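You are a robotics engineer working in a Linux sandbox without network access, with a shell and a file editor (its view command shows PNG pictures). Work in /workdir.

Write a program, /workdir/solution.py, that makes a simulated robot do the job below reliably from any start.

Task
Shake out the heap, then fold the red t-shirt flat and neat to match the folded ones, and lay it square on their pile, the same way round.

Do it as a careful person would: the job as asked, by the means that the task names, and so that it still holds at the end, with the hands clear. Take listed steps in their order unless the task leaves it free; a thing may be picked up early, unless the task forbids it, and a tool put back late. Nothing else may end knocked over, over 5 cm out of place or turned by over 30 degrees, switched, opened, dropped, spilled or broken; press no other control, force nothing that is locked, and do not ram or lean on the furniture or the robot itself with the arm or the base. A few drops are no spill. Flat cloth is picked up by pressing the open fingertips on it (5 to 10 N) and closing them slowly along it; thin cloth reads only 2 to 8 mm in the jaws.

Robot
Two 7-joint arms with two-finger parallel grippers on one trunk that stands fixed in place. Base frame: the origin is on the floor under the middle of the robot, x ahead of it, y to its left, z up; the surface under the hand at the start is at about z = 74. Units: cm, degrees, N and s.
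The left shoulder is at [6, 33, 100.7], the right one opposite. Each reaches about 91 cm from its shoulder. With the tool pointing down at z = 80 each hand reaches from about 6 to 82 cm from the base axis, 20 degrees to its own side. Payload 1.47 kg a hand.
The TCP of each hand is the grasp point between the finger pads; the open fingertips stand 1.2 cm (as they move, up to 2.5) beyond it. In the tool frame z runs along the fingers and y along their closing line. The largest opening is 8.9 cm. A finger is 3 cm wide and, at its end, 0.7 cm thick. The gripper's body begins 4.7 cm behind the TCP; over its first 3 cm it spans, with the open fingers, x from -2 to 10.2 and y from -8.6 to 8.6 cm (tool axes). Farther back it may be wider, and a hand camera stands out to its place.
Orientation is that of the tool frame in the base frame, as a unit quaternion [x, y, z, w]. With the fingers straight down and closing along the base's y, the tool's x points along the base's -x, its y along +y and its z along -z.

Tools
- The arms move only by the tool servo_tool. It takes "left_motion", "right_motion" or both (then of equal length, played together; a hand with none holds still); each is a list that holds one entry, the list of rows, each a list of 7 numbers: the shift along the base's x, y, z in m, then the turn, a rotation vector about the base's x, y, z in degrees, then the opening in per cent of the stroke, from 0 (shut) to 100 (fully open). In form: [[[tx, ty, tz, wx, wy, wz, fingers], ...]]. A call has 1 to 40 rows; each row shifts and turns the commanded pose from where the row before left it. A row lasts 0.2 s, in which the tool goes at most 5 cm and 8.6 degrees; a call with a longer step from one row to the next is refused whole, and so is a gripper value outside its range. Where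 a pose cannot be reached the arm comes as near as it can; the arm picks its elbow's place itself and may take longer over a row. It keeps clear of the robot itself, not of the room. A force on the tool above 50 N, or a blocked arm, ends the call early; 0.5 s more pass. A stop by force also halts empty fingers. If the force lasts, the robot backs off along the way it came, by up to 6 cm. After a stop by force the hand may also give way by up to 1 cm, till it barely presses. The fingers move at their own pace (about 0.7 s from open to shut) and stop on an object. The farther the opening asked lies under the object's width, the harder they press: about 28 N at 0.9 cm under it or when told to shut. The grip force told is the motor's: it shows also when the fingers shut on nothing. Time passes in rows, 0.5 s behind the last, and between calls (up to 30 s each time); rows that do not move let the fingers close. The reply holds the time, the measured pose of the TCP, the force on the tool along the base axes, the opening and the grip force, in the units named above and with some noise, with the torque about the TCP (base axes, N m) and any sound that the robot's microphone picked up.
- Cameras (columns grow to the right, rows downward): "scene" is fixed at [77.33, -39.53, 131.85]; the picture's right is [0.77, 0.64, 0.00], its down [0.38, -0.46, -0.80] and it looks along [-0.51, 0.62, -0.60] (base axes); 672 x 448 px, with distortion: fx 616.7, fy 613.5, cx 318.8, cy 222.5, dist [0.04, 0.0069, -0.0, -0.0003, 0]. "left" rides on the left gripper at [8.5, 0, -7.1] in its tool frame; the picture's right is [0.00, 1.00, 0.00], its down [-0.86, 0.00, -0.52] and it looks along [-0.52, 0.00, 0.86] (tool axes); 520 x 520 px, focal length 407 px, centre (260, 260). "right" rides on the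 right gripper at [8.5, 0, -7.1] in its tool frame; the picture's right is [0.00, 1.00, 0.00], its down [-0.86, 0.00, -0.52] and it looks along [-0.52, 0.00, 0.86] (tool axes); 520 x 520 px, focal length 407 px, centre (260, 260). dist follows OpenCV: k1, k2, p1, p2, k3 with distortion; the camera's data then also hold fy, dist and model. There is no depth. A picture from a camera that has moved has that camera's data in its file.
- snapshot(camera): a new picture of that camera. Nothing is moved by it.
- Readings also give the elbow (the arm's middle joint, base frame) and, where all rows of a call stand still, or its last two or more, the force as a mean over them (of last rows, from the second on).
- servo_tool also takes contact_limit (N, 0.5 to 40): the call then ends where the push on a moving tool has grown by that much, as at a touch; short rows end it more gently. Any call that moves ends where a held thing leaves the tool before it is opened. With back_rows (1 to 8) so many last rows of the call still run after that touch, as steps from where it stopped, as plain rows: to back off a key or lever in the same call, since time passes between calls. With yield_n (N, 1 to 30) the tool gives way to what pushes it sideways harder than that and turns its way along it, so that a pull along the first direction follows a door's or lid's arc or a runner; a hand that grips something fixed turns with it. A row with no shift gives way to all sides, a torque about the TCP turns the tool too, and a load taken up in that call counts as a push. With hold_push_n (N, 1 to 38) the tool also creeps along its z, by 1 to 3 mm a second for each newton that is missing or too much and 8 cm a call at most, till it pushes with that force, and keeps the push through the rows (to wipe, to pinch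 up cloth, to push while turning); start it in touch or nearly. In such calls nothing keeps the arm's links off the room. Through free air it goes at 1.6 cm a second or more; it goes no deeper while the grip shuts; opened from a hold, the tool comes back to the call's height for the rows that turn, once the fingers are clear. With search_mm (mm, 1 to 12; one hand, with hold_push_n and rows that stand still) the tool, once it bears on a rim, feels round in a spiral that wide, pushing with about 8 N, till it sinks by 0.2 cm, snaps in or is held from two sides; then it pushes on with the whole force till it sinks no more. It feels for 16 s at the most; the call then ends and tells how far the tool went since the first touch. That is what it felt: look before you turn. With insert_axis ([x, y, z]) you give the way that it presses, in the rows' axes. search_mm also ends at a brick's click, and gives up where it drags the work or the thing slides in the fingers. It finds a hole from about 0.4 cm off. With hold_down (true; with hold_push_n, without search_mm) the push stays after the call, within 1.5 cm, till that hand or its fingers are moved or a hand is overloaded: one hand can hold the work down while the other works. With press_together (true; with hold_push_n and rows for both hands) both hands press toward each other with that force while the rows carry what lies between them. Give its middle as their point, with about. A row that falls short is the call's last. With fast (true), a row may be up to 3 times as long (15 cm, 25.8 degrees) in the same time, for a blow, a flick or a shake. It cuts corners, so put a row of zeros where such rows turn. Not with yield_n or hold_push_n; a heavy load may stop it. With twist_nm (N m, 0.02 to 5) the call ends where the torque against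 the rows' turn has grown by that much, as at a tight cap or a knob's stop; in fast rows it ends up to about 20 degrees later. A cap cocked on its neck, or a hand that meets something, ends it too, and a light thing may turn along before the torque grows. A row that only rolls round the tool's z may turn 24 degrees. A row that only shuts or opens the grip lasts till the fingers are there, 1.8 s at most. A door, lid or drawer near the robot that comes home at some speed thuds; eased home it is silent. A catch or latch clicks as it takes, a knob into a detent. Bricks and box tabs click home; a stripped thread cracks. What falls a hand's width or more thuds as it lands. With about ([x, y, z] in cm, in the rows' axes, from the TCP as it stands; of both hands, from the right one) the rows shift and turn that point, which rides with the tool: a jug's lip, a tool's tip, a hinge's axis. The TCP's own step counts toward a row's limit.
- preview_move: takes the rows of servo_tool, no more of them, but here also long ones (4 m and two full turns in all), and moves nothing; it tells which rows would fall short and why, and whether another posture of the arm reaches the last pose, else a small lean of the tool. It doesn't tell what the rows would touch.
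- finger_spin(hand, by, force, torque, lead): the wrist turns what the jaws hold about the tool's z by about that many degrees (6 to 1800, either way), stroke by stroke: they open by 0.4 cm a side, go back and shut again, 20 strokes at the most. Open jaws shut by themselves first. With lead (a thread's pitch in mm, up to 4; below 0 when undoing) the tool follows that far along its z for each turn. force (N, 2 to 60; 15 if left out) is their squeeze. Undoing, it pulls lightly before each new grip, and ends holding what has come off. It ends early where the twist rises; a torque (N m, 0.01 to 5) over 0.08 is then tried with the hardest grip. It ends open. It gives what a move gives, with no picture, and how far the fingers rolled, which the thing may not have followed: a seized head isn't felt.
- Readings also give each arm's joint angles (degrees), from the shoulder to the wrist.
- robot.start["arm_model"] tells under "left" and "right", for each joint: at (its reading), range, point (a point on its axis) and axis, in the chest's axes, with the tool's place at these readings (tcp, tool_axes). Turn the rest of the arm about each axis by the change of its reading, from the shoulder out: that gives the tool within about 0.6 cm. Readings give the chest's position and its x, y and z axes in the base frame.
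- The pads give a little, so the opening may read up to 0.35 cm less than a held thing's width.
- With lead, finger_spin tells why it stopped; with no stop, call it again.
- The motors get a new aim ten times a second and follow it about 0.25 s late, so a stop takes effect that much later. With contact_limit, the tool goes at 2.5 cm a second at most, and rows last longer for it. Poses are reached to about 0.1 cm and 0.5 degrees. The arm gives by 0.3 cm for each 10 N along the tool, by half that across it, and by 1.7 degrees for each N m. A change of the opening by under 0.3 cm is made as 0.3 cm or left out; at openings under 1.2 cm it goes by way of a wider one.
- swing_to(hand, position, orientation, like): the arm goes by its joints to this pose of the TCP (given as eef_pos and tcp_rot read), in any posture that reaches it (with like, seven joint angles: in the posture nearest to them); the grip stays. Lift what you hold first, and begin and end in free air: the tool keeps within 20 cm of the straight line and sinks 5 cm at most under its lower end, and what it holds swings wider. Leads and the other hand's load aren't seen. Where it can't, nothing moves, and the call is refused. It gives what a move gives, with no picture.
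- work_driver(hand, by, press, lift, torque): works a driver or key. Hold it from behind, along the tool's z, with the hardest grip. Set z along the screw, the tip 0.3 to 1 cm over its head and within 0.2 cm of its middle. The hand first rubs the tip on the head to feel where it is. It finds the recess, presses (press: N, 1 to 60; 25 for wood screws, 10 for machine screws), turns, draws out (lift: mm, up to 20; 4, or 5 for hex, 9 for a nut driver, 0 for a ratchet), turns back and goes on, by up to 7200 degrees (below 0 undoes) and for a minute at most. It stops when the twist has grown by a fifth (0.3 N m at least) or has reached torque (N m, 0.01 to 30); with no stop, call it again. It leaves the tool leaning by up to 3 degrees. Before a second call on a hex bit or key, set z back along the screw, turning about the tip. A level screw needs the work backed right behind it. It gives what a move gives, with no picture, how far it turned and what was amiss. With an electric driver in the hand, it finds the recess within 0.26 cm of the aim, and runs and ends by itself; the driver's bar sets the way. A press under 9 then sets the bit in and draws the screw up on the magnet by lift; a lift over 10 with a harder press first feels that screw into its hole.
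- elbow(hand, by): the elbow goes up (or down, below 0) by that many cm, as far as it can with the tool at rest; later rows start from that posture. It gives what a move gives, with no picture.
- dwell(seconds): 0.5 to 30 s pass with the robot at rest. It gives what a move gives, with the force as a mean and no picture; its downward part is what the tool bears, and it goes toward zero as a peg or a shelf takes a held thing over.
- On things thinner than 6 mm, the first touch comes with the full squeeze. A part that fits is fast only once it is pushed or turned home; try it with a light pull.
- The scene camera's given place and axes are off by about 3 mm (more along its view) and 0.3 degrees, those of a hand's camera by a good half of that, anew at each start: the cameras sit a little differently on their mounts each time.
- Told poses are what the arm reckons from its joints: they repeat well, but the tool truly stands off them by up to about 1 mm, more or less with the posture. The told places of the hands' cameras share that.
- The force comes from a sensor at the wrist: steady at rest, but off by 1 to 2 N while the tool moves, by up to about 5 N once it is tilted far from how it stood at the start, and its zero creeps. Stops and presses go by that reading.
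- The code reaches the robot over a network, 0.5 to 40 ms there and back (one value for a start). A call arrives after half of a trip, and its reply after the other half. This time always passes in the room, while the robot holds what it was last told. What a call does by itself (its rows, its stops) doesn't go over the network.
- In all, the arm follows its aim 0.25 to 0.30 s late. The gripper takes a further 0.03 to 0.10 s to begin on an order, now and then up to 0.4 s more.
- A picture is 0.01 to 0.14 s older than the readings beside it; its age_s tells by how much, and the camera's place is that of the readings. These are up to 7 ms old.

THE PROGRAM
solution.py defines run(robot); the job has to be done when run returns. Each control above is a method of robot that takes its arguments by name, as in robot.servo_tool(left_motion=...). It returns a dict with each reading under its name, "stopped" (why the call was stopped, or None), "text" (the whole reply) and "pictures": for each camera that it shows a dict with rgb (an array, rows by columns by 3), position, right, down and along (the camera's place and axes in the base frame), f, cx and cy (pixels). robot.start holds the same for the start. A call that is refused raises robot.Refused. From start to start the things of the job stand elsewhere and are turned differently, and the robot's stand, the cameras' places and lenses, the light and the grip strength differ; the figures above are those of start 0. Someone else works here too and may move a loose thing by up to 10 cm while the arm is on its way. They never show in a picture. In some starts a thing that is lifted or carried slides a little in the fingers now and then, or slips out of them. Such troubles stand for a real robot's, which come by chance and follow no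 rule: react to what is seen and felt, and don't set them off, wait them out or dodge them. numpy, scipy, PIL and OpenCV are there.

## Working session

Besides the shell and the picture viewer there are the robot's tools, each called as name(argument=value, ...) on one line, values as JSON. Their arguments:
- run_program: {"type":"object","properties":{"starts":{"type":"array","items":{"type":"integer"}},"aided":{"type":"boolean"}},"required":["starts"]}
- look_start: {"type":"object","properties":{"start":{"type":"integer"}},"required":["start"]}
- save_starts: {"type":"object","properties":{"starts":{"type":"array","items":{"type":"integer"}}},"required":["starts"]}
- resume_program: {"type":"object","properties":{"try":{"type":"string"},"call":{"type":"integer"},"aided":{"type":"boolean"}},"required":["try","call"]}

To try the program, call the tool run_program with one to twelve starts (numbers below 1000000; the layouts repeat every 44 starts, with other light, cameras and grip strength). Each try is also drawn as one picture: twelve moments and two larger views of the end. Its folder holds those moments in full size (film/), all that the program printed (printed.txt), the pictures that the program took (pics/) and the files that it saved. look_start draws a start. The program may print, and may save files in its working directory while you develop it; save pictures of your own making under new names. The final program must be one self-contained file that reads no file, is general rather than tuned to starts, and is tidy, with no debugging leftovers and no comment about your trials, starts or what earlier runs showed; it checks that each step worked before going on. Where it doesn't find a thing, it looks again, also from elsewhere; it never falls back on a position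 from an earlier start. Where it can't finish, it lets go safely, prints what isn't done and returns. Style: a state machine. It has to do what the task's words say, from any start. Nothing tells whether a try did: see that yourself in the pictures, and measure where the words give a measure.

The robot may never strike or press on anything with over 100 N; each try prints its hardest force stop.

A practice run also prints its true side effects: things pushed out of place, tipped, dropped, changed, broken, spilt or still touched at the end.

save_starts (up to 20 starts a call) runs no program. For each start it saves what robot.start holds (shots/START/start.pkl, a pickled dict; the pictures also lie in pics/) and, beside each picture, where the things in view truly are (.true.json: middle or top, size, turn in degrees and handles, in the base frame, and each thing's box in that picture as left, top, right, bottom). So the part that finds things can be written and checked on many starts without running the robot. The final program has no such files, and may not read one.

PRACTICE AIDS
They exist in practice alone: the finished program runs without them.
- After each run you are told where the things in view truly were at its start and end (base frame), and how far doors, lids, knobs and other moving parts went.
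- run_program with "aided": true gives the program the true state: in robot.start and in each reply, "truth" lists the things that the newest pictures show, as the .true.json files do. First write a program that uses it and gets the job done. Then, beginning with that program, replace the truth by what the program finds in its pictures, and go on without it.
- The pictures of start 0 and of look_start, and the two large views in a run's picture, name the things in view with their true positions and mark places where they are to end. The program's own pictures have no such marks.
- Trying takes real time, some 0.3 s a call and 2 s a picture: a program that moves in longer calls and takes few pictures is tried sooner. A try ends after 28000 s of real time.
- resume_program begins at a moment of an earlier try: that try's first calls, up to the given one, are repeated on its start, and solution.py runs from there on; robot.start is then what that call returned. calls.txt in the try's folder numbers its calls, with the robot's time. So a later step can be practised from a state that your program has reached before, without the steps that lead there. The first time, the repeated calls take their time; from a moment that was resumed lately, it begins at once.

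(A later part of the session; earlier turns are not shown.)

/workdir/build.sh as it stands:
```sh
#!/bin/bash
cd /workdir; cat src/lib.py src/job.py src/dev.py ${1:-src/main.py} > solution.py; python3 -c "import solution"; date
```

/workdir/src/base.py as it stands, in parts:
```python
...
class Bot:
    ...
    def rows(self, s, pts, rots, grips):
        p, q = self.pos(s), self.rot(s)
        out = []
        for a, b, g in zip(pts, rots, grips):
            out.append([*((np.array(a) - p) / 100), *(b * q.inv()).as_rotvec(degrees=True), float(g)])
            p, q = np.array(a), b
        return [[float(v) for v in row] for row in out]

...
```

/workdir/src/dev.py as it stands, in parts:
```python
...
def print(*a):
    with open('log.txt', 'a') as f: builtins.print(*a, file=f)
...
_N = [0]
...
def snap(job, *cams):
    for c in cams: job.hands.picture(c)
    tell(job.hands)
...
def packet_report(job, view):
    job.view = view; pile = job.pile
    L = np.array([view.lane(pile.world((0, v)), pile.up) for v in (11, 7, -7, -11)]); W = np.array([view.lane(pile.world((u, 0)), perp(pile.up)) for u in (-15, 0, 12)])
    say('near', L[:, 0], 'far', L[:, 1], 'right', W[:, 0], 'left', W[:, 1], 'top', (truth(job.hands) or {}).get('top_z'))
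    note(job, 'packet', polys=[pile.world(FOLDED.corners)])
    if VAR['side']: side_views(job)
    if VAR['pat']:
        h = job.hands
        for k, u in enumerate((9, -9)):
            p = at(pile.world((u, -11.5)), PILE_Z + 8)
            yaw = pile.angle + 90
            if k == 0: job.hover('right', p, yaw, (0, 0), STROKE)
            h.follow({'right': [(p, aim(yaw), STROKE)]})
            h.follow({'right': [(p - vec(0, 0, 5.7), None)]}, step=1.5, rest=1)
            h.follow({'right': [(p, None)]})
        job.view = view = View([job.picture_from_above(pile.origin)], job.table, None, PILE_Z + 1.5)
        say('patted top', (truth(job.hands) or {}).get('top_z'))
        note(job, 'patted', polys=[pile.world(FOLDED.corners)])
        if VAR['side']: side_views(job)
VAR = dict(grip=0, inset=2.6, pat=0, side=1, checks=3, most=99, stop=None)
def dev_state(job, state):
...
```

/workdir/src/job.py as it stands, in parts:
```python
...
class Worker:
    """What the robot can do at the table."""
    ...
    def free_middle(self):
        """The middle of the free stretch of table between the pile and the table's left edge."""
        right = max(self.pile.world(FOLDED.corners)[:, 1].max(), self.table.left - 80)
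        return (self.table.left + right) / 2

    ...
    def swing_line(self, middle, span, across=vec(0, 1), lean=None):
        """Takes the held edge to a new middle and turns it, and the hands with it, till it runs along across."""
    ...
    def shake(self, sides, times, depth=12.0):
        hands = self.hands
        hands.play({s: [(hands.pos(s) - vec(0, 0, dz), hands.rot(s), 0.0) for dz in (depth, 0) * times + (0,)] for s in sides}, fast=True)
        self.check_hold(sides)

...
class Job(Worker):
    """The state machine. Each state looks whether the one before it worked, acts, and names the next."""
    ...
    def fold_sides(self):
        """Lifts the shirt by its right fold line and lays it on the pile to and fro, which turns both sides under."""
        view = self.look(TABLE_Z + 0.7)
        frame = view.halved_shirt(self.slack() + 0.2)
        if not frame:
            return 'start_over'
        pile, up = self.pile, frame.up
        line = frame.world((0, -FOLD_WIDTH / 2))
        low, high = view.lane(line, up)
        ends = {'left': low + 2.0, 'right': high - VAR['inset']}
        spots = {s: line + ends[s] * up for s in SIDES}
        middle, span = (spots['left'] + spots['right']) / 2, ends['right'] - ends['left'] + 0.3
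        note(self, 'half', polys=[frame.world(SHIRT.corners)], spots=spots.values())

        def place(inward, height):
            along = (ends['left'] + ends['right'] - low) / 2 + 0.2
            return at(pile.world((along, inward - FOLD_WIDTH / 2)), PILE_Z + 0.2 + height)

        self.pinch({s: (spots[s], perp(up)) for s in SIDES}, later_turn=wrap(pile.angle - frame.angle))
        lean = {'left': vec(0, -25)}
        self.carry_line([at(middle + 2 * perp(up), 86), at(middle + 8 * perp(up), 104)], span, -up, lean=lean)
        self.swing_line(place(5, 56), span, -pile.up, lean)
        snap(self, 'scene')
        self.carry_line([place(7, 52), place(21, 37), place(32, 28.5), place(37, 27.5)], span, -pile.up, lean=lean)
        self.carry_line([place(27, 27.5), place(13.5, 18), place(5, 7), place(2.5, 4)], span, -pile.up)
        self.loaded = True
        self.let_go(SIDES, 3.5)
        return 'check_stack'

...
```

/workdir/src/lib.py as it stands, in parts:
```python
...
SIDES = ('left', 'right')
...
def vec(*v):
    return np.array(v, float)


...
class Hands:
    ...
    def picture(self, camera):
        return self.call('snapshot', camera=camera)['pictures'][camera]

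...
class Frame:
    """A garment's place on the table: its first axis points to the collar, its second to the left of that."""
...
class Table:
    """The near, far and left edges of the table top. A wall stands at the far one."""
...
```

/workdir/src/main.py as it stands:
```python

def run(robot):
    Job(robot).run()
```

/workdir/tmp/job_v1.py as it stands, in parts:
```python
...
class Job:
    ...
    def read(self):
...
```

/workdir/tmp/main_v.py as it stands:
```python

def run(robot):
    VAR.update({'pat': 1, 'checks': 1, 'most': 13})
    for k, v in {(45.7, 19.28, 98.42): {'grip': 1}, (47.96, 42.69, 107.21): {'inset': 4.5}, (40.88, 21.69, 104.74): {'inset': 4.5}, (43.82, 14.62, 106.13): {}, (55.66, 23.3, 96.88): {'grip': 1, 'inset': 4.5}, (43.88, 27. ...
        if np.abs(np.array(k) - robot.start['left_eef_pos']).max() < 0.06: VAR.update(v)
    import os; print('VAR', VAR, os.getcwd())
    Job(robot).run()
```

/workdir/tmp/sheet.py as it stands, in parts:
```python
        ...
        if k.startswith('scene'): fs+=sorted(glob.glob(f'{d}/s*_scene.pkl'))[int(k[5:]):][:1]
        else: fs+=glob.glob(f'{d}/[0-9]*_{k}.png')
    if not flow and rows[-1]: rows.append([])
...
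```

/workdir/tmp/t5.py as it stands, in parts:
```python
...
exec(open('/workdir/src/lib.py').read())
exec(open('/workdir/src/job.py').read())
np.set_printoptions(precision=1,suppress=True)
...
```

View /workdir/tmp/m.png

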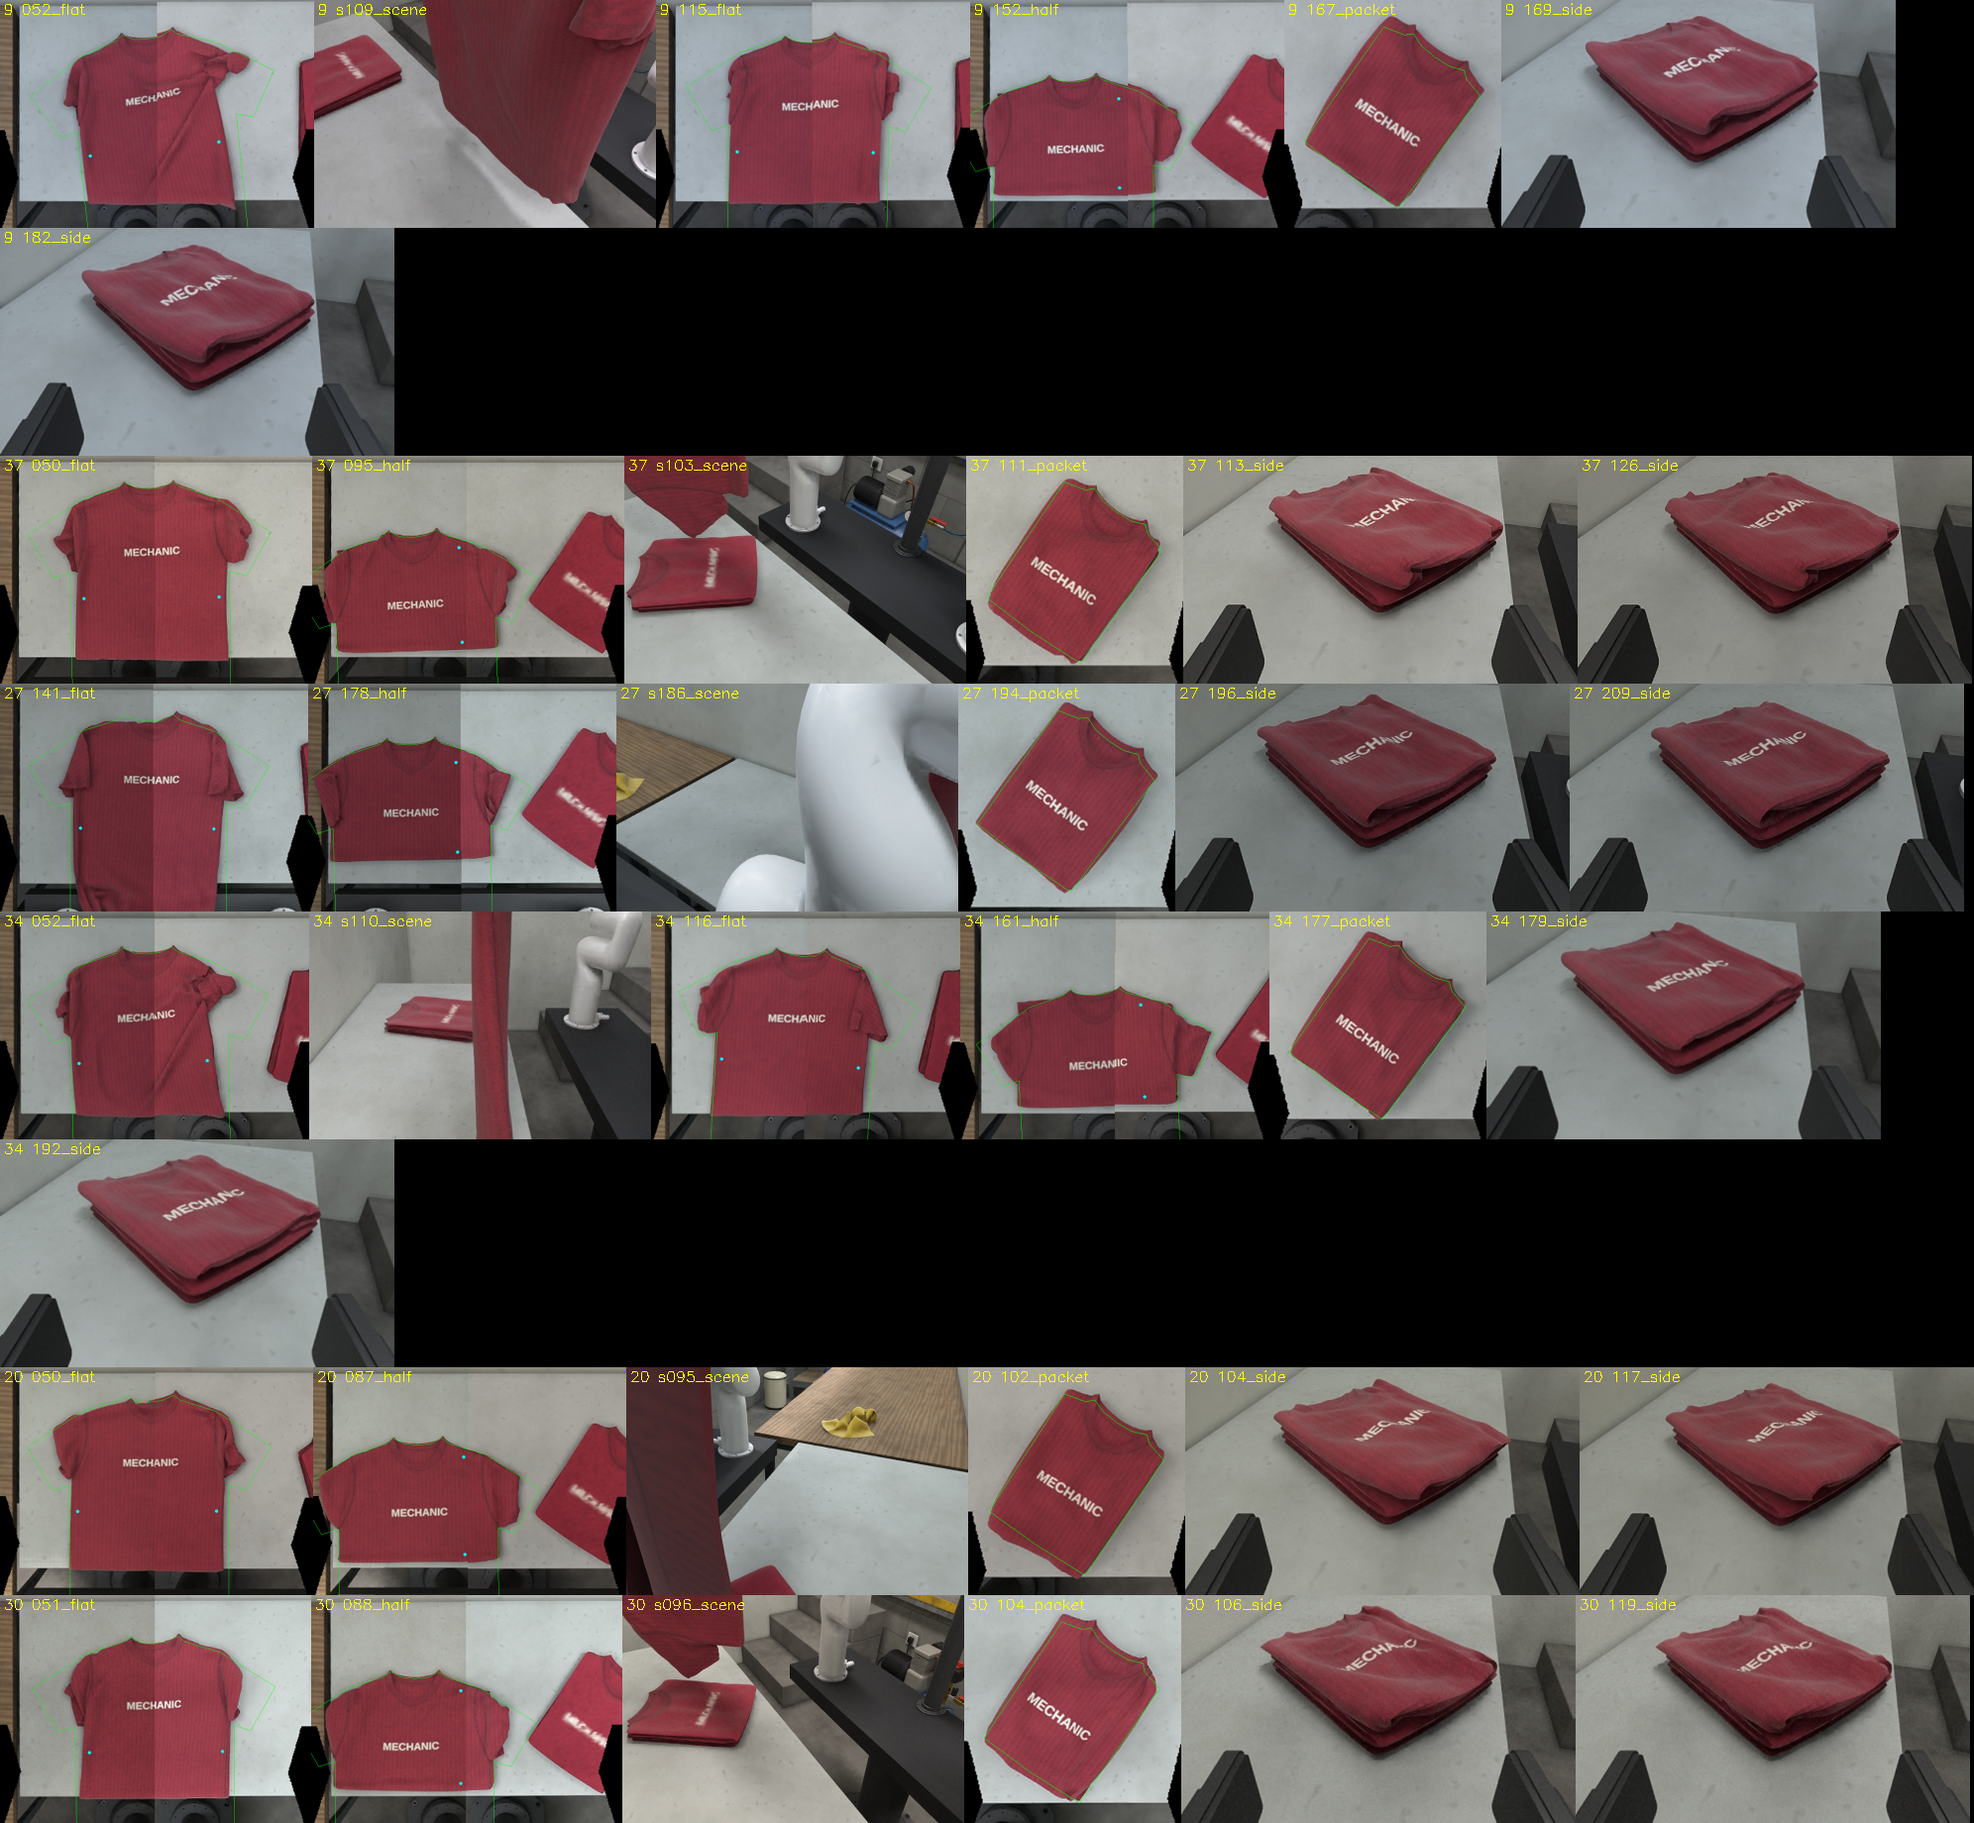

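```bash
cd /workdir && cat > tmp/mkres.py <<'E'
# mkres.py "base VAR" "[(try, state, nth, VAR), ...]" -> tmp/main_v.py for the next resume calls, in this order; prints the call numbers
import sys,re,glob
base,items=eval(sys.argv[1]),eval(sys.argv[2])
first=max(int(d.split('/')[-1][:3]) for d in glob.glob('/workdir/runs/*_start*'))+1
plan={}
for k,(name,state,nth,var) in enumerate(items):
    t=open(f'/workdir/runs/{name}/log.txt').read()
    base_call=int((re.search(r'RESUMED (\d+)',t) or [0,0])[1])
    i=[m.start() for m in re.finditer('STATE '+state,t)][nth]
    head=t[:i]; call=int(re.findall(r'^#(\d+)',head,re.M)[-1])
    table=eval(re.search(r'table (\{.*\})',t)[1])
    piles=[tuple(map(float,p)) for p in re.findall(r'^pile \[ *(\S+) +(\S+?) *\] (\S+)',head,re.M)]
    plan[first+k]=(call,table,piles[0],piles[-1],var.pop('state',state),var,len(piles)>1)
    print(first+k,name,call)
open('/workdir/tmp/main_v.py','w').write(f'''
def run(robot):
    import os
    call, table, home, pile, state, var, moved = {plan!r}[int(os.path.basename(os.getcwd())[:3])]
    VAR.update({base!r}); VAR.update(var); _N[0] = call
    job = Job(robot); job.table = Table.__new__(Table); vars(job.table).update(table)
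    job.pile = Frame(pile[:2], pile[2]); job.home = Frame(home[:2], home[2]) if moved else None
    job.laid = Frame((min(table['far'] - 14, 77) + 7.3, job.free_middle()), 0)
    print('RESUMED', call, VAR); print('table', table)
    for p in ([home, pile] if moved else [pile]): print('pile', vec(*p[:2]), p[2])
    job.run(state)
''')
E
python3 - <<'E'
import re
s=open('/workdir/src/job.py').read()
s=s.replace("""        self.swing_line(place(5, 56), span, -pile.up, lean)
        snap(self, 'scene')
""","""        self.swing_line(place(5, 56), span, -pile.up, lean)
        if VAR['p2shake']: self.shake(SIDES, *VAR['p2shake'])  # dev
        if VAR['film']: film(self)  # dev
""")
open('/workdir/src/job.py','w').write(s)
d=open('/workdir/src/dev.py').read()
i=d.index("    if VAR['pat']:"); j=d.index("VAR = dict")
d=d[:i]+'''def film(job):
    def shot():
        ims = [job.hands.picture(c)['rgb'][..., ::-1] for c in VAR['film']]
        cv2.imwrite(f'{_N[0]:03d}_film.png', np.hstack([cv2.resize(i, (i.shape[1] * 448 // i.shape[0], 448)) for i in ims]))
    shot()
    def carry_line(middles, *a, **k):
        for m in middles:
            Worker.carry_line(job, [m], *a, **k); shot()
    job.carry_line = carry_line
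'''+d[j:]
d=d.replace("pat=0,","p2shake=0, film=0,")
open('/workdir/src/dev.py','w').write(d)
E
python3 tmp/mkres.py "dict(stop='return_pile',checks=1)" "[('017_start30','fold_sides',0,dict(film=['scene','left','right'])),('017_start30','fold_sides',0,dict(p2shake=(3,9.))),('017_start30','fold_sides',0,dict(inset=4.5))]" && ./build.sh tmp/main_v.py; grep -n "^ *8[5-8]\b" runs/017_start30/calls.txt | cut -c1-150
```

```text
18 017_start30 85
19 017_start30 85
20 017_start30 85
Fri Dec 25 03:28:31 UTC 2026
85:85 180.9 s snapshot
86:86 183.3 s servo_tool
87:87 183.3 s snapshot
88:88 183.3 s snapshot
```

resume_program(try="017_start30", call=85, aided=true)

```text
start 30: the program ran to its end; ended at 242 s after 54 calls; force stops 0; side effects: shirt pile was pushed out of place; picture: runs/018_start30/film.png
truly, at the start (base frame, cm): red work t-shirt middle [55.7, -8.7, 78.4], its own corners (two of the hem, then the upper outer ends) [[46.3, -9.5, 74.3], [56.7, -6.9, 74.2], [47.6, -21.2, 75.2], [48.8, -2.8, 74.1]], the middle of its top edge [66.6, -11.9, 74.4], 12% lying open
truly, at the end (base frame, cm): red work t-shirt middle [56.9, -31.7, 79.3], its own corners (two of the hem, then the upper outer ends) [[65.5, -37.9, 78.5], [64.3, -39.5, 79.1], [64.9, -32.0, 79.3], [57.9, -40.1, 78.0]], the middle of its top edge [72.3, -43.2, 78.1], 29% lying open
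H [72.8 22.2] -1 skew -0.7 length 36.2 sides [-24.2  24.3]
near [-18.3 -19.4 -17.9 -17.6] far [17.9 19.2 18.7 15.8] right [-12.9 -13.2 -13.4] left [13.5 13.9 13.5] top 82.1
over 0.0 print [-3.3  1.9] 27.8125
```

resume_program(try="017_start30", call=85, aided=true)

```text
start 30: the program ran to its end; ended at 230 s after 22 calls; force stops 0; side effects: shirt pile was pushed out of place; picture: runs/019_start30/film.png
truly, at the start (base frame, cm): red work t-shirt middle [55.7, -8.7, 78.4], its own corners (two of the hem, then the upper outer ends) [[46.3, -9.5, 74.3], [56.7, -6.9, 74.2], [47.6, -21.2, 75.2], [48.8, -2.8, 74.1]], the middle of its top edge [66.6, -11.9, 74.4], 12% lying open
truly, at the end (base frame, cm): red work t-shirt middle [56.9, -32.0, 79.3], its own corners (two of the hem, then the upper outer ends) [[66.3, -38.3, 78.5], [64.7, -39.5, 79.0], [65.1, -32.1, 79.1], [58.1, -42.1, 78.0]], the middle of its top edge [71.5, -43.4, 78.1], 28% lying open
H [72.8 22.2] -1 skew -0.7 length 36.1 sides [-24.2  24.3]
near [-17.6 -18.8 -17.8 -17.6] far [17.7 19.2 18.5 15.6] right [-12.9 -13.1 -13.3] left [13.1 13.8 13.4] top 82.3
over 0.0 print [-3.1  2.1] 28.625
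```

resume_program(try="017_start30", call=85, aided=true)

```text
start 30: the program ran to its end; ended at 225 s after 21 calls; force stops 0; side effects: shirt pile was pushed out of place; picture: runs/020_start30/film.png
truly, at the start (base frame, cm): red work t-shirt middle [55.7, -8.7, 78.4], its own corners (two of the hem, then the upper outer ends) [[46.3, -9.5, 74.3], [56.7, -6.9, 74.2], [47.6, -21.2, 75.2], [48.8, -2.8, 74.1]], the middle of its top edge [66.6, -11.9, 74.4], 12% lying open
truly, at the end (base frame, cm): red work t-shirt middle [57.2, -32.0, 79.2], its own corners (two of the hem, then the upper outer ends) [[68.2, -37.4, 78.1], [64.4, -43.0, 78.7], [64.4, -33.2, 79.0], [57.4, -40.3, 78.2]], the middle of its top edge [72.7, -41.9, 78.1], 29% lying open
H [72.7 22.2] -1 skew -0.7 length 36.1 sides [-24.2  24.3]
near [-18.1 -18.4 -17.8 -17.6] far [17.1 17.8 18.2 16.4] right [-12.8 -13.2 -13.5] left [12.9 14.2 14.3] top 81.9
over 0.0 print [-3.8  2.3] 28.3125
```

```bash
cd /workdir && python3 - <<'E'
import cv2,glob,numpy as np
fs=sorted(glob.glob('runs/018_start30/[0-9]*_film.png'))
ims=[cv2.resize(cv2.imread(f),None,fx=0.62,fy=0.62,interpolation=cv2.INTER_AREA) for f in fs]
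print(len(ims))
ims=ims[:10]+[np.zeros_like(ims[0])]*(10-len(ims))
g=np.hstack([np.vstack(ims[:5]),np.vstack(ims[5:])])
s=np.hstack([cv2.imread(glob.glob(f'runs/{r}_start30/*_side.png')[0])[20:260] for r in ('018','019','020')])
g=np.vstack([g,np.pad(s,((0,0),(0,g.shape[1]-s.shape[1]),(0,0)))])
cv2.imwrite('tmp/m.png',g)
E
```

```text
9
```

View /workdir/tmp/m.png

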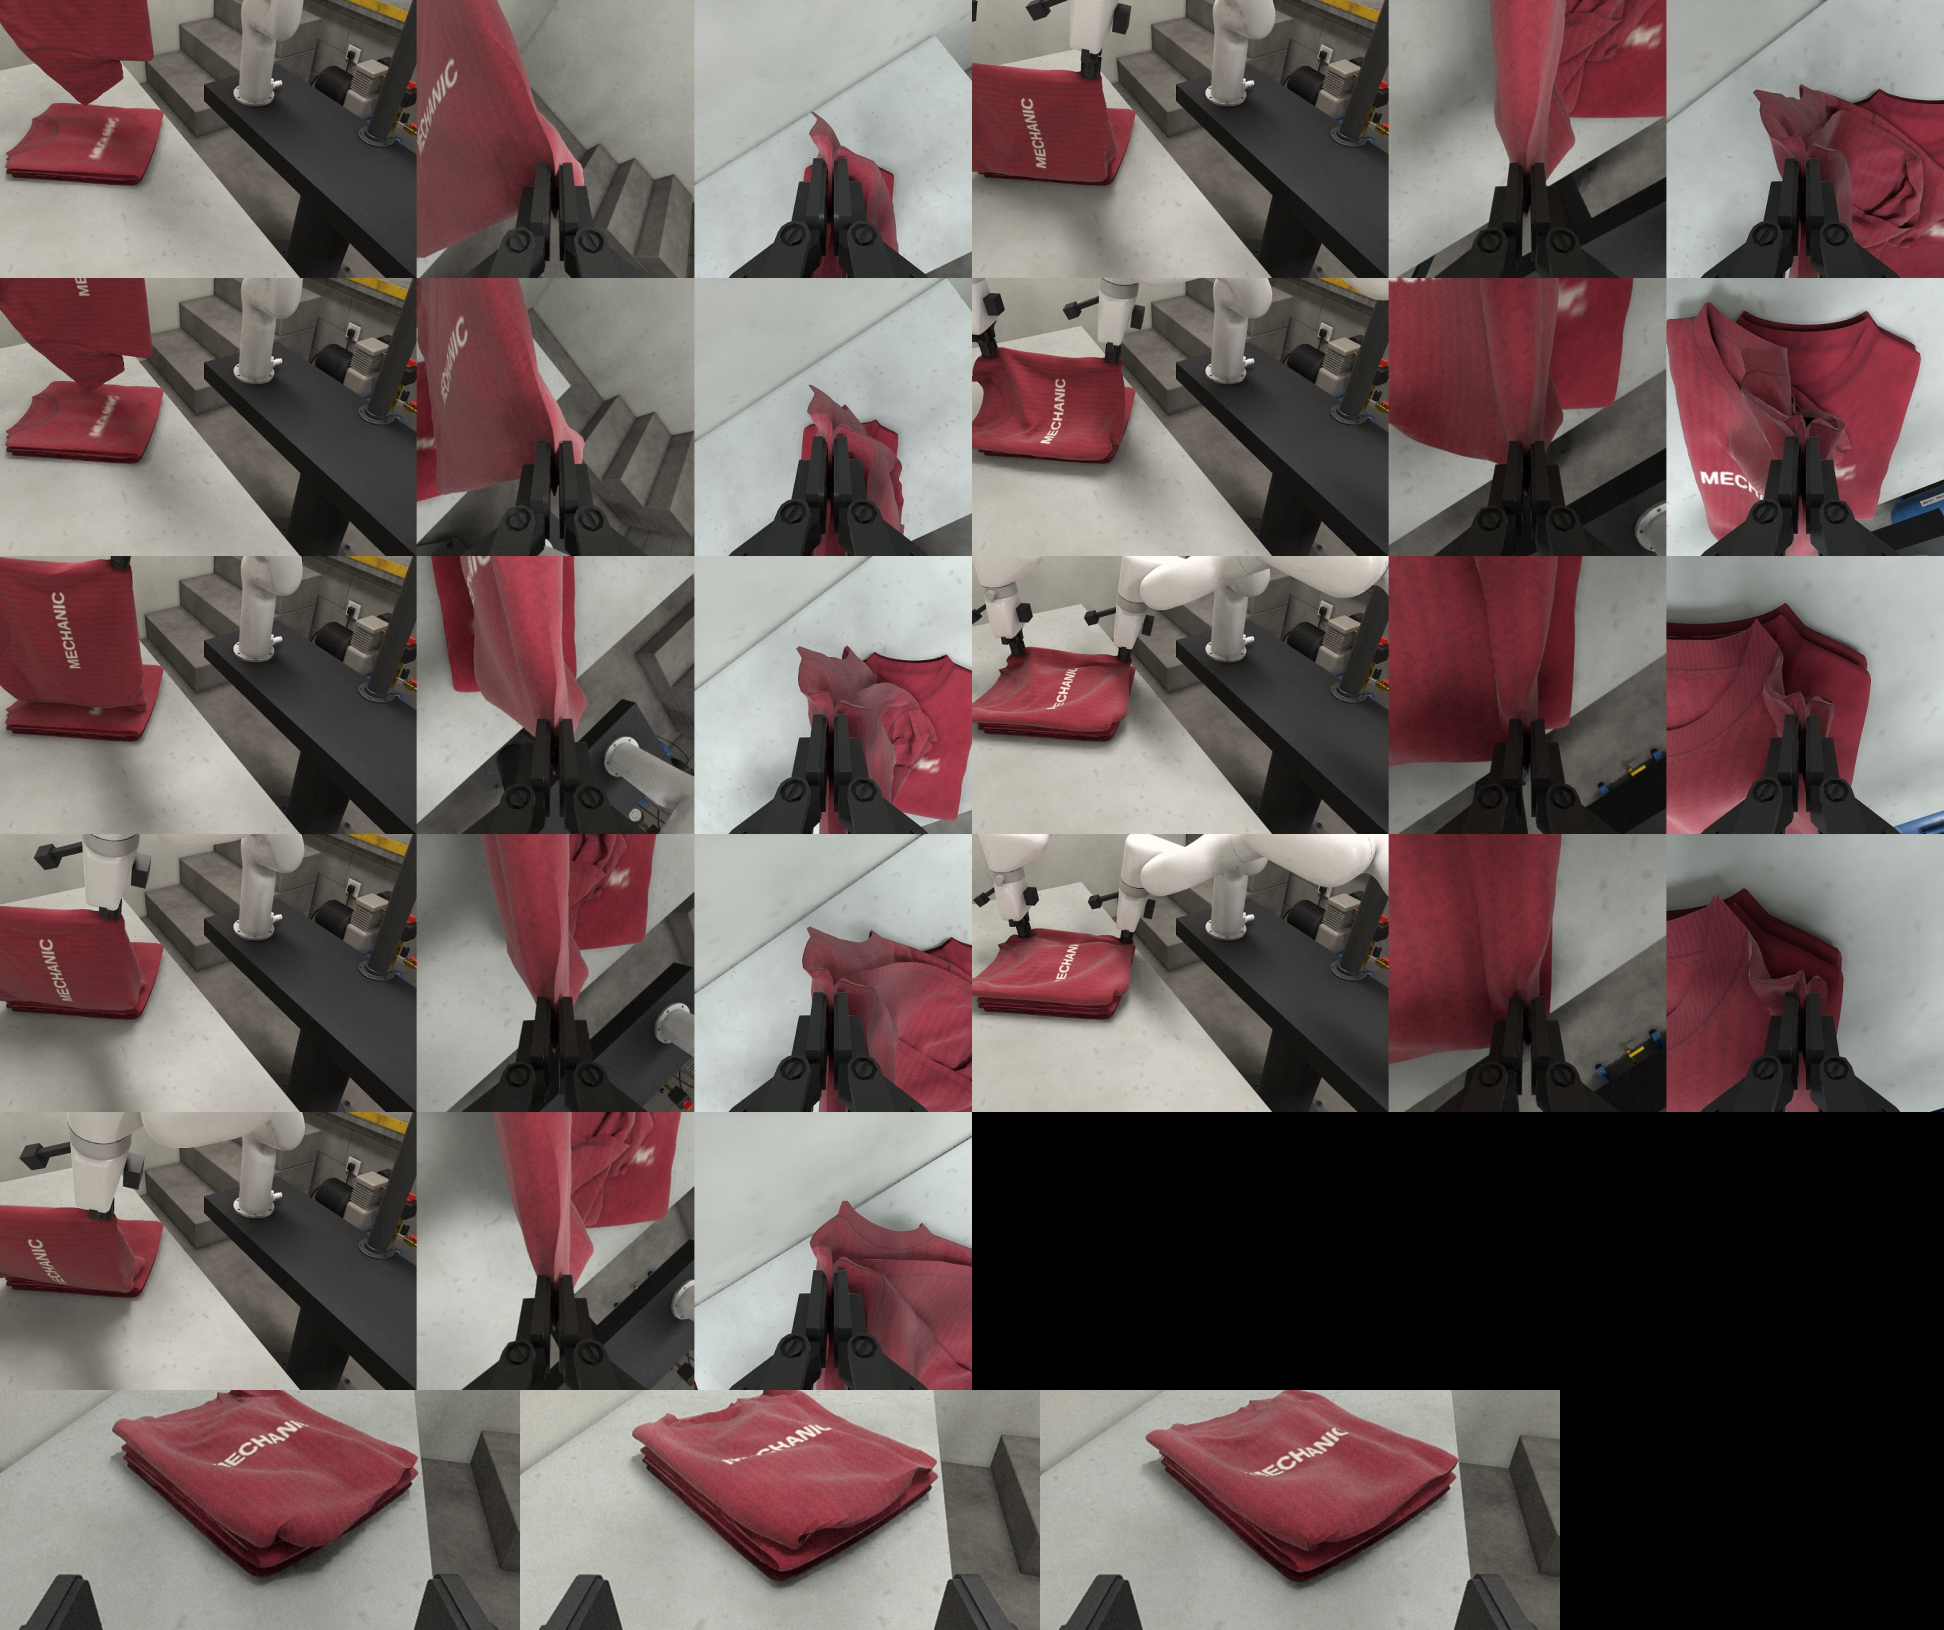

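```bash
cd /workdir && python3 - <<'E'
s=open('/workdir/src/job.py').read()
old=s[s.index("        self.swing_line(place(5, 56), span, -pile.up, lean)"):s.index("        self.loaded = True")]
new="""        self.swing_line(place(*VAR['out'][0]), span, -pile.up, lean)
        self.carry_line([place(*p) for p in VAR['out'][1:]], span, -pile.up, lean=lean, step=VAR['step'])
        self.carry_line([place(*VAR['back'][0])], span, -pile.up)
        if VAR['film']: film(self)  # dev
        self.carry_line([place(*p) for p in VAR['back'][1:]], span, -pile.up, step=VAR['step2'])
"""
s=s.replace(old,new)
open('/workdir/src/job.py','w').write(s)
d=open('/workdir/src/dev.py').read()
i=d.index("def film(job)"); j=d.index("VAR = dict")
d=d[:i]+'''def film(job):
    ims = [job.hands.picture(c)['rgb'][..., ::-1] for c in VAR['film']]
    cv2.imwrite(f'{_N[0]:03d}_film.png', np.hstack([cv2.resize(i, (i.shape[1] * 448 // i.shape[0], 448)) for i in ims]))
'''+d[j:]
d=d.replace("p2shake=0,","out=[(5,56),(7,52),(21,37),(32,28.5),(37,27.5)], back=[(27,27.5),(13.5,18),(5,7),(2.5,4)], step=4.8, step2=4.8,")
open('/workdir/src/dev.py','w').write(d)
E
python3 tmp/mkres.py "dict(stop='return_pile',checks=1,film=['left','right'],inset=4.0)" "[('017_start30','fold_sides',0,dict(out=[(0,55),(1,52.5),(9,49),(22,38.5),(33,29),(37,27.5)],step=2.0)),('017_start30','fold_sides',0,dict(out=[(0,55),(10,51),(24,39),(34,29),(37,27.5)],step=4.8))]" && ./build.sh tmp/main_v.py
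```

```text
21 017_start30 85
22 017_start30 85
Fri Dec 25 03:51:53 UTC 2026
```

resume_program(try="017_start30", call=85, aided=true)

```text
start 30: the program ran to its end; ended at 230 s after 24 calls; force stops 0; side effects: shirt pile was pushed out of place; picture: runs/021_start30/film.png
truly, at the start (base frame, cm): red work t-shirt middle [55.7, -8.7, 78.4], its own corners (two of the hem, then the upper outer ends) [[46.3, -9.5, 74.3], [56.7, -6.9, 74.2], [47.6, -21.2, 75.2], [48.8, -2.8, 74.1]], the middle of its top edge [66.6, -11.9, 74.4], 12% lying open
truly, at the end (base frame, cm): red work t-shirt middle [57.4, -32.5, 79.1], its own corners (two of the hem, then the upper outer ends) [[69.9, -37.8, 78.1], [64.9, -45.9, 78.5], [64.2, -33.5, 79.0], [57.9, -40.6, 78.0]], the middle of its top edge [72.5, -42.8, 78.1], 29% lying open
H [72.7 22.2] -1 skew -0.7 length 36.1 sides [-24.2  24.3]
near [-17.9 -17.9 -17.8 -17.6] far [17.7 18.9 18.9 17. ] right [-12.8 -13.6 -13.3] left [13.  14.1 14.1] top 82.0
over 0.0 print [-3.3  2.1] 29.125
```

resume_program(try="017_start30", call=85, aided=true)

```text
start 30: the program ran to its end; ended at 227 s after 24 calls; force stops 0; side effects: shirt pile was pushed out of place; picture: runs/022_start30/film.png
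truly, at the start (base frame, cm): red work t-shirt middle [55.7, -8.7, 78.4], its own corners (two of the hem, then the upper outer ends) [[46.3, -9.5, 74.3], [56.7, -6.9, 74.2], [47.6, -21.2, 75.2], [48.8, -2.8, 74.1]], the middle of its top edge [66.6, -11.9, 74.4], 12% lying open
truly, at the end (base frame, cm): red work t-shirt middle [57.9, -32.0, 79.0], its own corners (two of the hem, then the upper outer ends) [[71.7, -35.2, 78.1], [65.0, -45.8, 78.9], [64.6, -33.0, 78.5], [60.2, -37.7, 78.0]], the middle of its top edge [72.5, -43.3, 78.1], 31% lying open
H [72.7 22.2] -1 skew -0.7 length 36.1 sides [-24.2  24.3]
near [-17.4 -17.2 -17.8 -17.6] far [17.3 18.9 19.1 17.3] right [-13.  -14.  -13.3] left [15.8 15.8 15.6] top 81.8
over 0.625 print [-3.2  1.4] 27.375
```

```bash
cd /workdir && cat > tmp/rs.py <<'E'
# rs.py H kinds runs... : one row per resumed run
import cv2,glob,numpy as np,sys,re
H=int(sys.argv[1]); rows=[]
for r in sys.argv[3:]:
    d=glob.glob(f'/workdir/runs/{int(r):03d}_start*')[0]; ims=[]
    for f in sorted(f for k in sys.argv[2].split(',') for f in glob.glob(f'{d}/[0-9]*_{k}.png')):
        im=cv2.imread(f)
        if f.endswith('packet.png'):
            g=(im[...,1]==255)&(im[...,2]==0); i,j=np.nonzero(g); ci,cj=int(i.mean()),int(j.mean())
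            im=np.pad(im,((220,220),(220,220),(0,0)))[ci+10:ci+430,cj+20:cj+420].copy()
        im=cv2.resize(im,(im.shape[1]*H//im.shape[0],H),interpolation=cv2.INTER_AREA)
        cv2.putText(im,d.split('/')[-1].replace('start','')+' '+f.split('/')[-1][:-4],(3,14),0,0.5,(0,255,255),1); ims.append(im)
    if ims: rows.append(np.hstack(ims))
w=max(r.shape[1] for r in rows)
cv2.imwrite('/workdir/tmp/m.png',np.vstack([np.pad(r,((0,0),(0,w-r.shape[1]),(0,0))) for r in rows]))
E
python3 tmp/rs.py 300 film,packet,side 21 22
```

```text
(no output)
```

View /workdir/tmp/m.png

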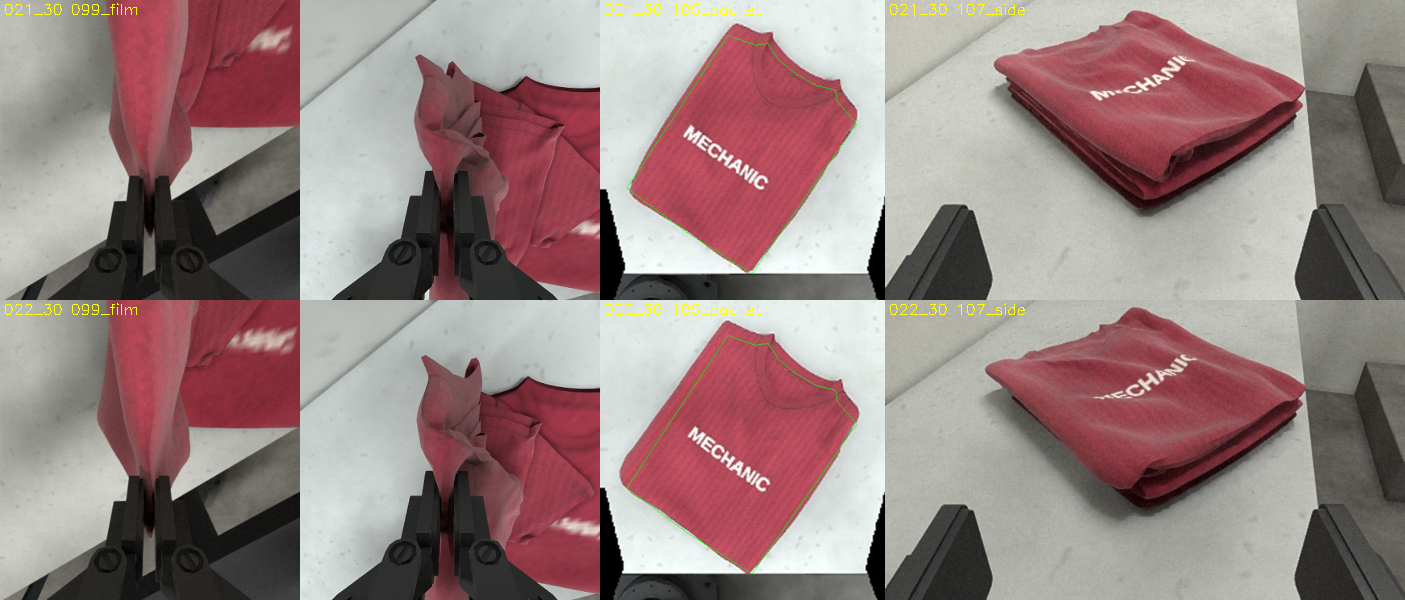

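```bash
cd /workdir && python3 - <<'E'
s=open('/workdir/src/job.py').read()
s=s.replace("""        self.carry_line([place(*p) for p in VAR['out'][1:]]""","""        if VAR['p2shake']: self.shake(SIDES, *VAR['p2shake'])  # dev
        self.carry_line([place(*p) for p in VAR['out'][1:]]""")
open('/workdir/src/job.py','w').write(s)
d=open('/workdir/src/dev.py').read()
d=d.replace("out=[(5,56),(7,52),(21,37),(32,28.5),(37,27.5)], back=[(27,27.5),(13.5,18),(5,7),(2.5,4)], step=4.8, step2=4.8,","p2shake=0, out=[(0,55),(1,52.5),(9,49),(22,38.5),(33,29),(37,27.5)], back=[(27,27.5),(21,25.5),(13,18),(5,7.5),(2.5,4)], step=2.0, step2=1.6,").replace("inset=2.6","inset=4.0")
open('/workdir/src/dev.py','w').write(d)
E
python3 tmp/mkres.py "dict(stop='return_pile',checks=1)" "[('017_start30','fold_sides',0,dict()),('017_start30','fold_sides',0,dict(p2shake=(2,9.))),('017_start20','fold_sides',0,dict(film=['right']))]" && ./build.sh tmp/main_v.py
```

```text
23 017_start30 85
24 017_start30 85
25 017_start20 84
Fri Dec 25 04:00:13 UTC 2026
```

resume_program(try="017_start30", call=85, aided=true)

```text
start 30: the program ran to its end; ended at 236 s after 22 calls; force stops 0; side effects: shirt pile was pushed out of place; picture: runs/023_start30/film.png
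truly, at the start (base frame, cm): red work t-shirt middle [55.7, -8.7, 78.4], its own corners (two of the hem, then the upper outer ends) [[46.3, -9.5, 74.3], [56.7, -6.9, 74.2], [47.6, -21.2, 75.2], [48.8, -2.8, 74.1]], the middle of its top edge [66.6, -11.9, 74.4], 12% lying open
truly, at the end (base frame, cm): red work t-shirt middle [57.1, -32.7, 79.1], its own corners (two of the hem, then the upper outer ends) [[69.6, -37.6, 78.1], [64.6, -46.1, 78.7], [62.9, -35.0, 78.5], [57.6, -40.3, 78.2]], the middle of its top edge [72.3, -42.7, 78.1], 30% lying open
H [72.8 22.2] -1 skew -0.7 length 36.1 sides [-24.2  24.3]
near [-17.9 -17.7 -17.8 -17.9] far [17.2 18.9 18.6 16.7] right [-13.2 -14.7 -13.4] left [13.6 14.2 14.2] top 81.8
over 0.0 print [-3.4  2.2] 28.0625
```

resume_program(try="017_start30", call=85, aided=true)

```text
start 30: the program ran to its end; ended at 237 s after 23 calls; force stops 0; side effects: shirt pile was pushed out of place; picture: runs/024_start30/film.png
truly, at the start (base frame, cm): red work t-shirt middle [55.7, -8.7, 78.4], its own corners (two of the hem, then the upper outer ends) [[46.3, -9.5, 74.3], [56.7, -6.9, 74.2], [47.6, -21.2, 75.2], [48.8, -2.8, 74.1]], the middle of its top edge [66.6, -11.9, 74.4], 12% lying open
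truly, at the end (base frame, cm): red work t-shirt middle [57.3, -32.8, 79.1], its own corners (two of the hem, then the upper outer ends) [[69.8, -38.0, 78.1], [64.4, -46.2, 78.6], [63.3, -34.7, 79.1], [57.8, -40.8, 78.0]], the middle of its top edge [72.3, -43.1, 78.1], 29% lying open
H [72.8 22.2] -1 skew -0.7 length 36.1 sides [-24.2  24.3]
near [-17.6 -17.5 -17.7 -17.9] far [17.5 19.2 18.8 16.7] right [-13.  -14.6 -13.3] left [13.6 14.1 13.8] top 81.8
over 0.0 print [-3.1  2. ] 28.0
```

resume_program(try="017_start20", call=84, aided=true)

```text
start 20: the program ran to its end; ended at 238 s after 24 calls; force stops 0; side effects: shirt pile was pushed out of place; picture: runs/025_start20/film.png
truly, at the start (base frame, cm): red work t-shirt middle [47.4, -13.2, 78.4], its own corners (two of the hem, then the upper outer ends) [[56.7, -12.5, 74.3], [46.3, -15.1, 74.2], [55.4, -0.7, 75.2], [54.2, -19.2, 74.1]], the middle of its top edge [36.4, -10.1, 74.4], 12% lying open; folded red t-shirt middle [49.1, -54.5, 76.9], turned -73.0 degrees; folded red t-shirt middle [50.3, -53.7, 74.9], turned -76.0 degrees
truly, at the end (base frame, cm): red work t-shirt middle [46.4, -33.3, 79.2], its own corners (two of the hem, then the upper outer ends) [[55.8, -39.0, 79.1], [53.4, -45.3, 78.3], [54.5, -35.1, 79.3], [46.2, -41.4, 78.0]], the middle of its top edge [62.9, -42.9, 78.1], 30% lying open
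H [64.1 22. ] 1 skew -0.4 length 37.3 sides [-24.2  23.8]
near [-20.  -20.  -19.  -19.1] far [16.4 17.2 17.8 16.1] right [-13.1 -14.5 -13.6] left [13.3 13.9 14. ] top 81.9
over 0.0 print [-4.1  1.2] 27.6875
```

```bash
cd /workdir && python3 tmp/rs.py 300 film,packet,side 23 24 25
```

```text
(no output)
```

View /workdir/tmp/m.png

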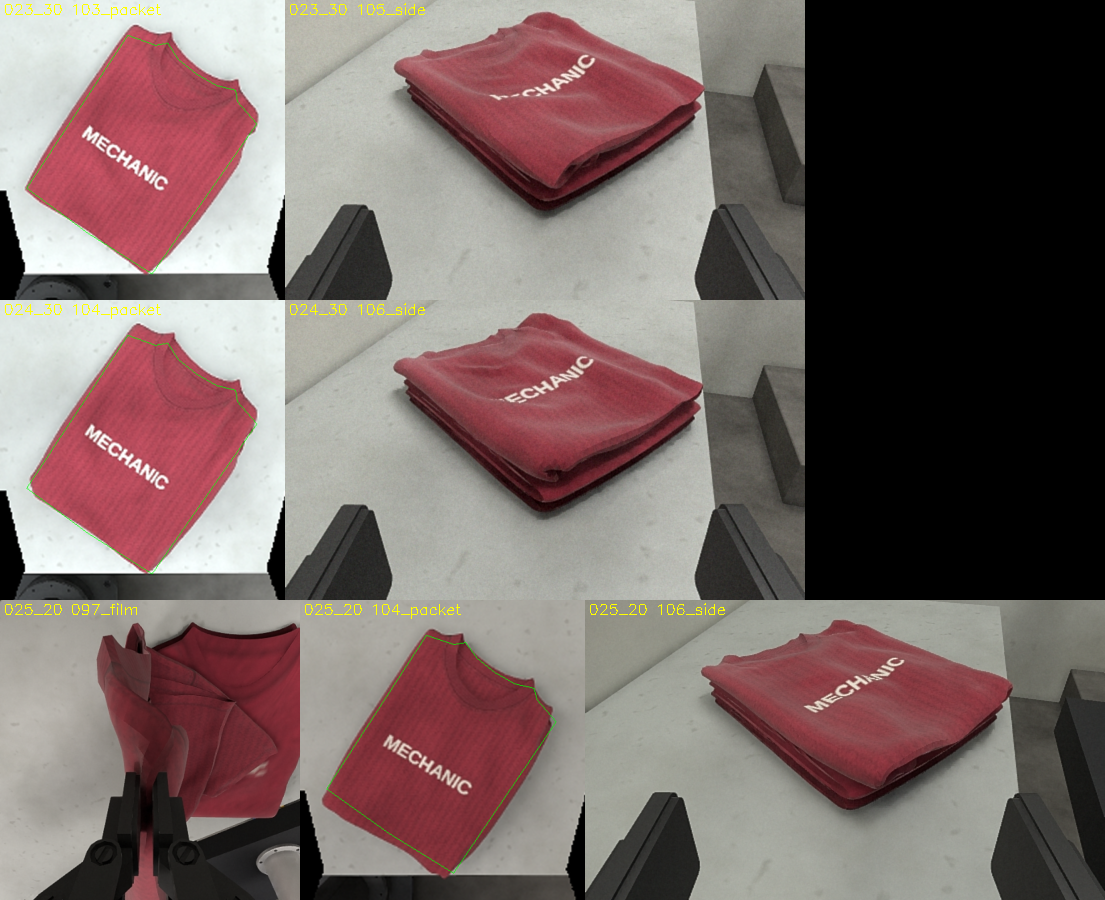

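```bash
cd /workdir && cat > tmp/t12.py <<'E'
# true offsets of the packet's neck and of the pile estimate, in the true top shirt's frame
import sys,glob,pickle,re,numpy as np
np.set_printoptions(precision=1,suppress=True,linewidth=200)
for d in sorted(sum([glob.glob(f'/workdir/runs/{int(r):03d}_start*') for r in sys.argv[1:]],[])):
    pk=sorted(glob.glob(d+'/*_packet.png'))
    if not pk: continue
    n=int(pk[-1].split('/')[-1][:3]); t=open(d+'/log.txt').read(); t=t[:t.index(f'#{n} snap')]
    est=np.array(re.findall(r'^pile \[ *(\S+) +(\S+?) *\] (\S+)',t,re.M)[-1],float)
    P=None
    for f in sorted(glob.glob(d+'/s*.pkl')):
        if int(f.split('/')[-1][1:4])>n: break
        tr=pickle.load(open(f,'rb'))['truth'] or []
        fo=[x for x in tr if 'folded' in x['name']]
        if fo: P=fo
        W=[x for x in tr if 'work' in x['name']] or [None]
    if P is None: continue
    top=max(P,key=lambda x:x['middle'][2] if 'middle' in x else 0)
    if len(sys.argv)==2 and 0: print(top,W[0])
    c=np.array(top['middle'][:2]); a=np.radians(top['turn']+90 if 'turn' in top else top['turn_deg']+90); A=np.array([[np.cos(a),np.sin(a)],[-np.sin(a),np.cos(a)]])
    L=lambda p:(np.array(p)[...,:2]-c)@A.T
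    print(d.split('/')[-1],'est',L(est),round(est[2]-np.degrees(a),1),'low',[L(x['middle']) for x in P if x is not top],'neck',L(W[0]['neck']),'mid',L(W[0]['middle']),'size',W[0].get('size'),'top',W[0]['top_z'])
E
python3 - <<'E'
import pickle,glob
for f in sorted(glob.glob('/workdir/runs/025_start20/s*.pkl'))[1:4:2]: print(pickle.load(open(f,'rb'))['truth'])
E
python3 tmp/t12.py 17 21 23 24 25
```

```text
[{'name': 'red work t-shirt', 'centre': [43.5, 21.5, 74.6], 'corners': [[26.9, 45.6, 75.1], [28.3, -3.3, 76.1], [52.6, -9.6, 74.4], [53.1, 50.4, 76.5]], 'top_z': 76.9, 'own_corners': [[54.9, 46.0, 74.2], [54.9, -0.9, 75.0], [51.7, -6.0, 74.1], [51.3, 48.6, 73.9]], 'lies_open': 0.55, 'neck': [62.7, 21.6, 74.2]}]
[{'name': 'red work t-shirt', 'centre': [46.4, -33.3, 79.2], 'corners': [[26.1, -34.4, 81.0], [55.4, -53.2, 80.0], [69.1, -31.5, 78.2], [39.4, -13.5, 80.0]], 'top_z': 81.9, 'own_corners': [[55.8, -39.0, 79.1], [53.4, -45.3, 78.3], [54.5, -35.1, 79.3], [46.2, -41.4, 78.0]], 'lies_open': 0.3, 'neck': [62.9, -42.9, 78.1]}]Traceback (most recent call last):
  File "/workdir/tmp/t12.py", line 19, in <module>
    c=np.array(top['middle'][:2]); a=np.radians(top['turn']+90 if 'turn' in top else top['turn_deg']+90); A=np.array([[np.cos(a),np.sin(a)],[-np.sin(a),np.cos(a)]])
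               ~~~^^^^^^^^^^
KeyError: 'middle'
```

```bash
cd /workdir && python3 - <<'E'
import pickle,glob
for f in sorted(glob.glob('/workdir/runs/017_start20/s*.pkl')):
    tr=pickle.load(open(f,'rb'))['truth']
    fo=[x for x in tr if 'folded' in x['name']]
    if fo and f[-14:-10]>'07': print(f[-14:],fo)
E
```

```text
(no output)
```

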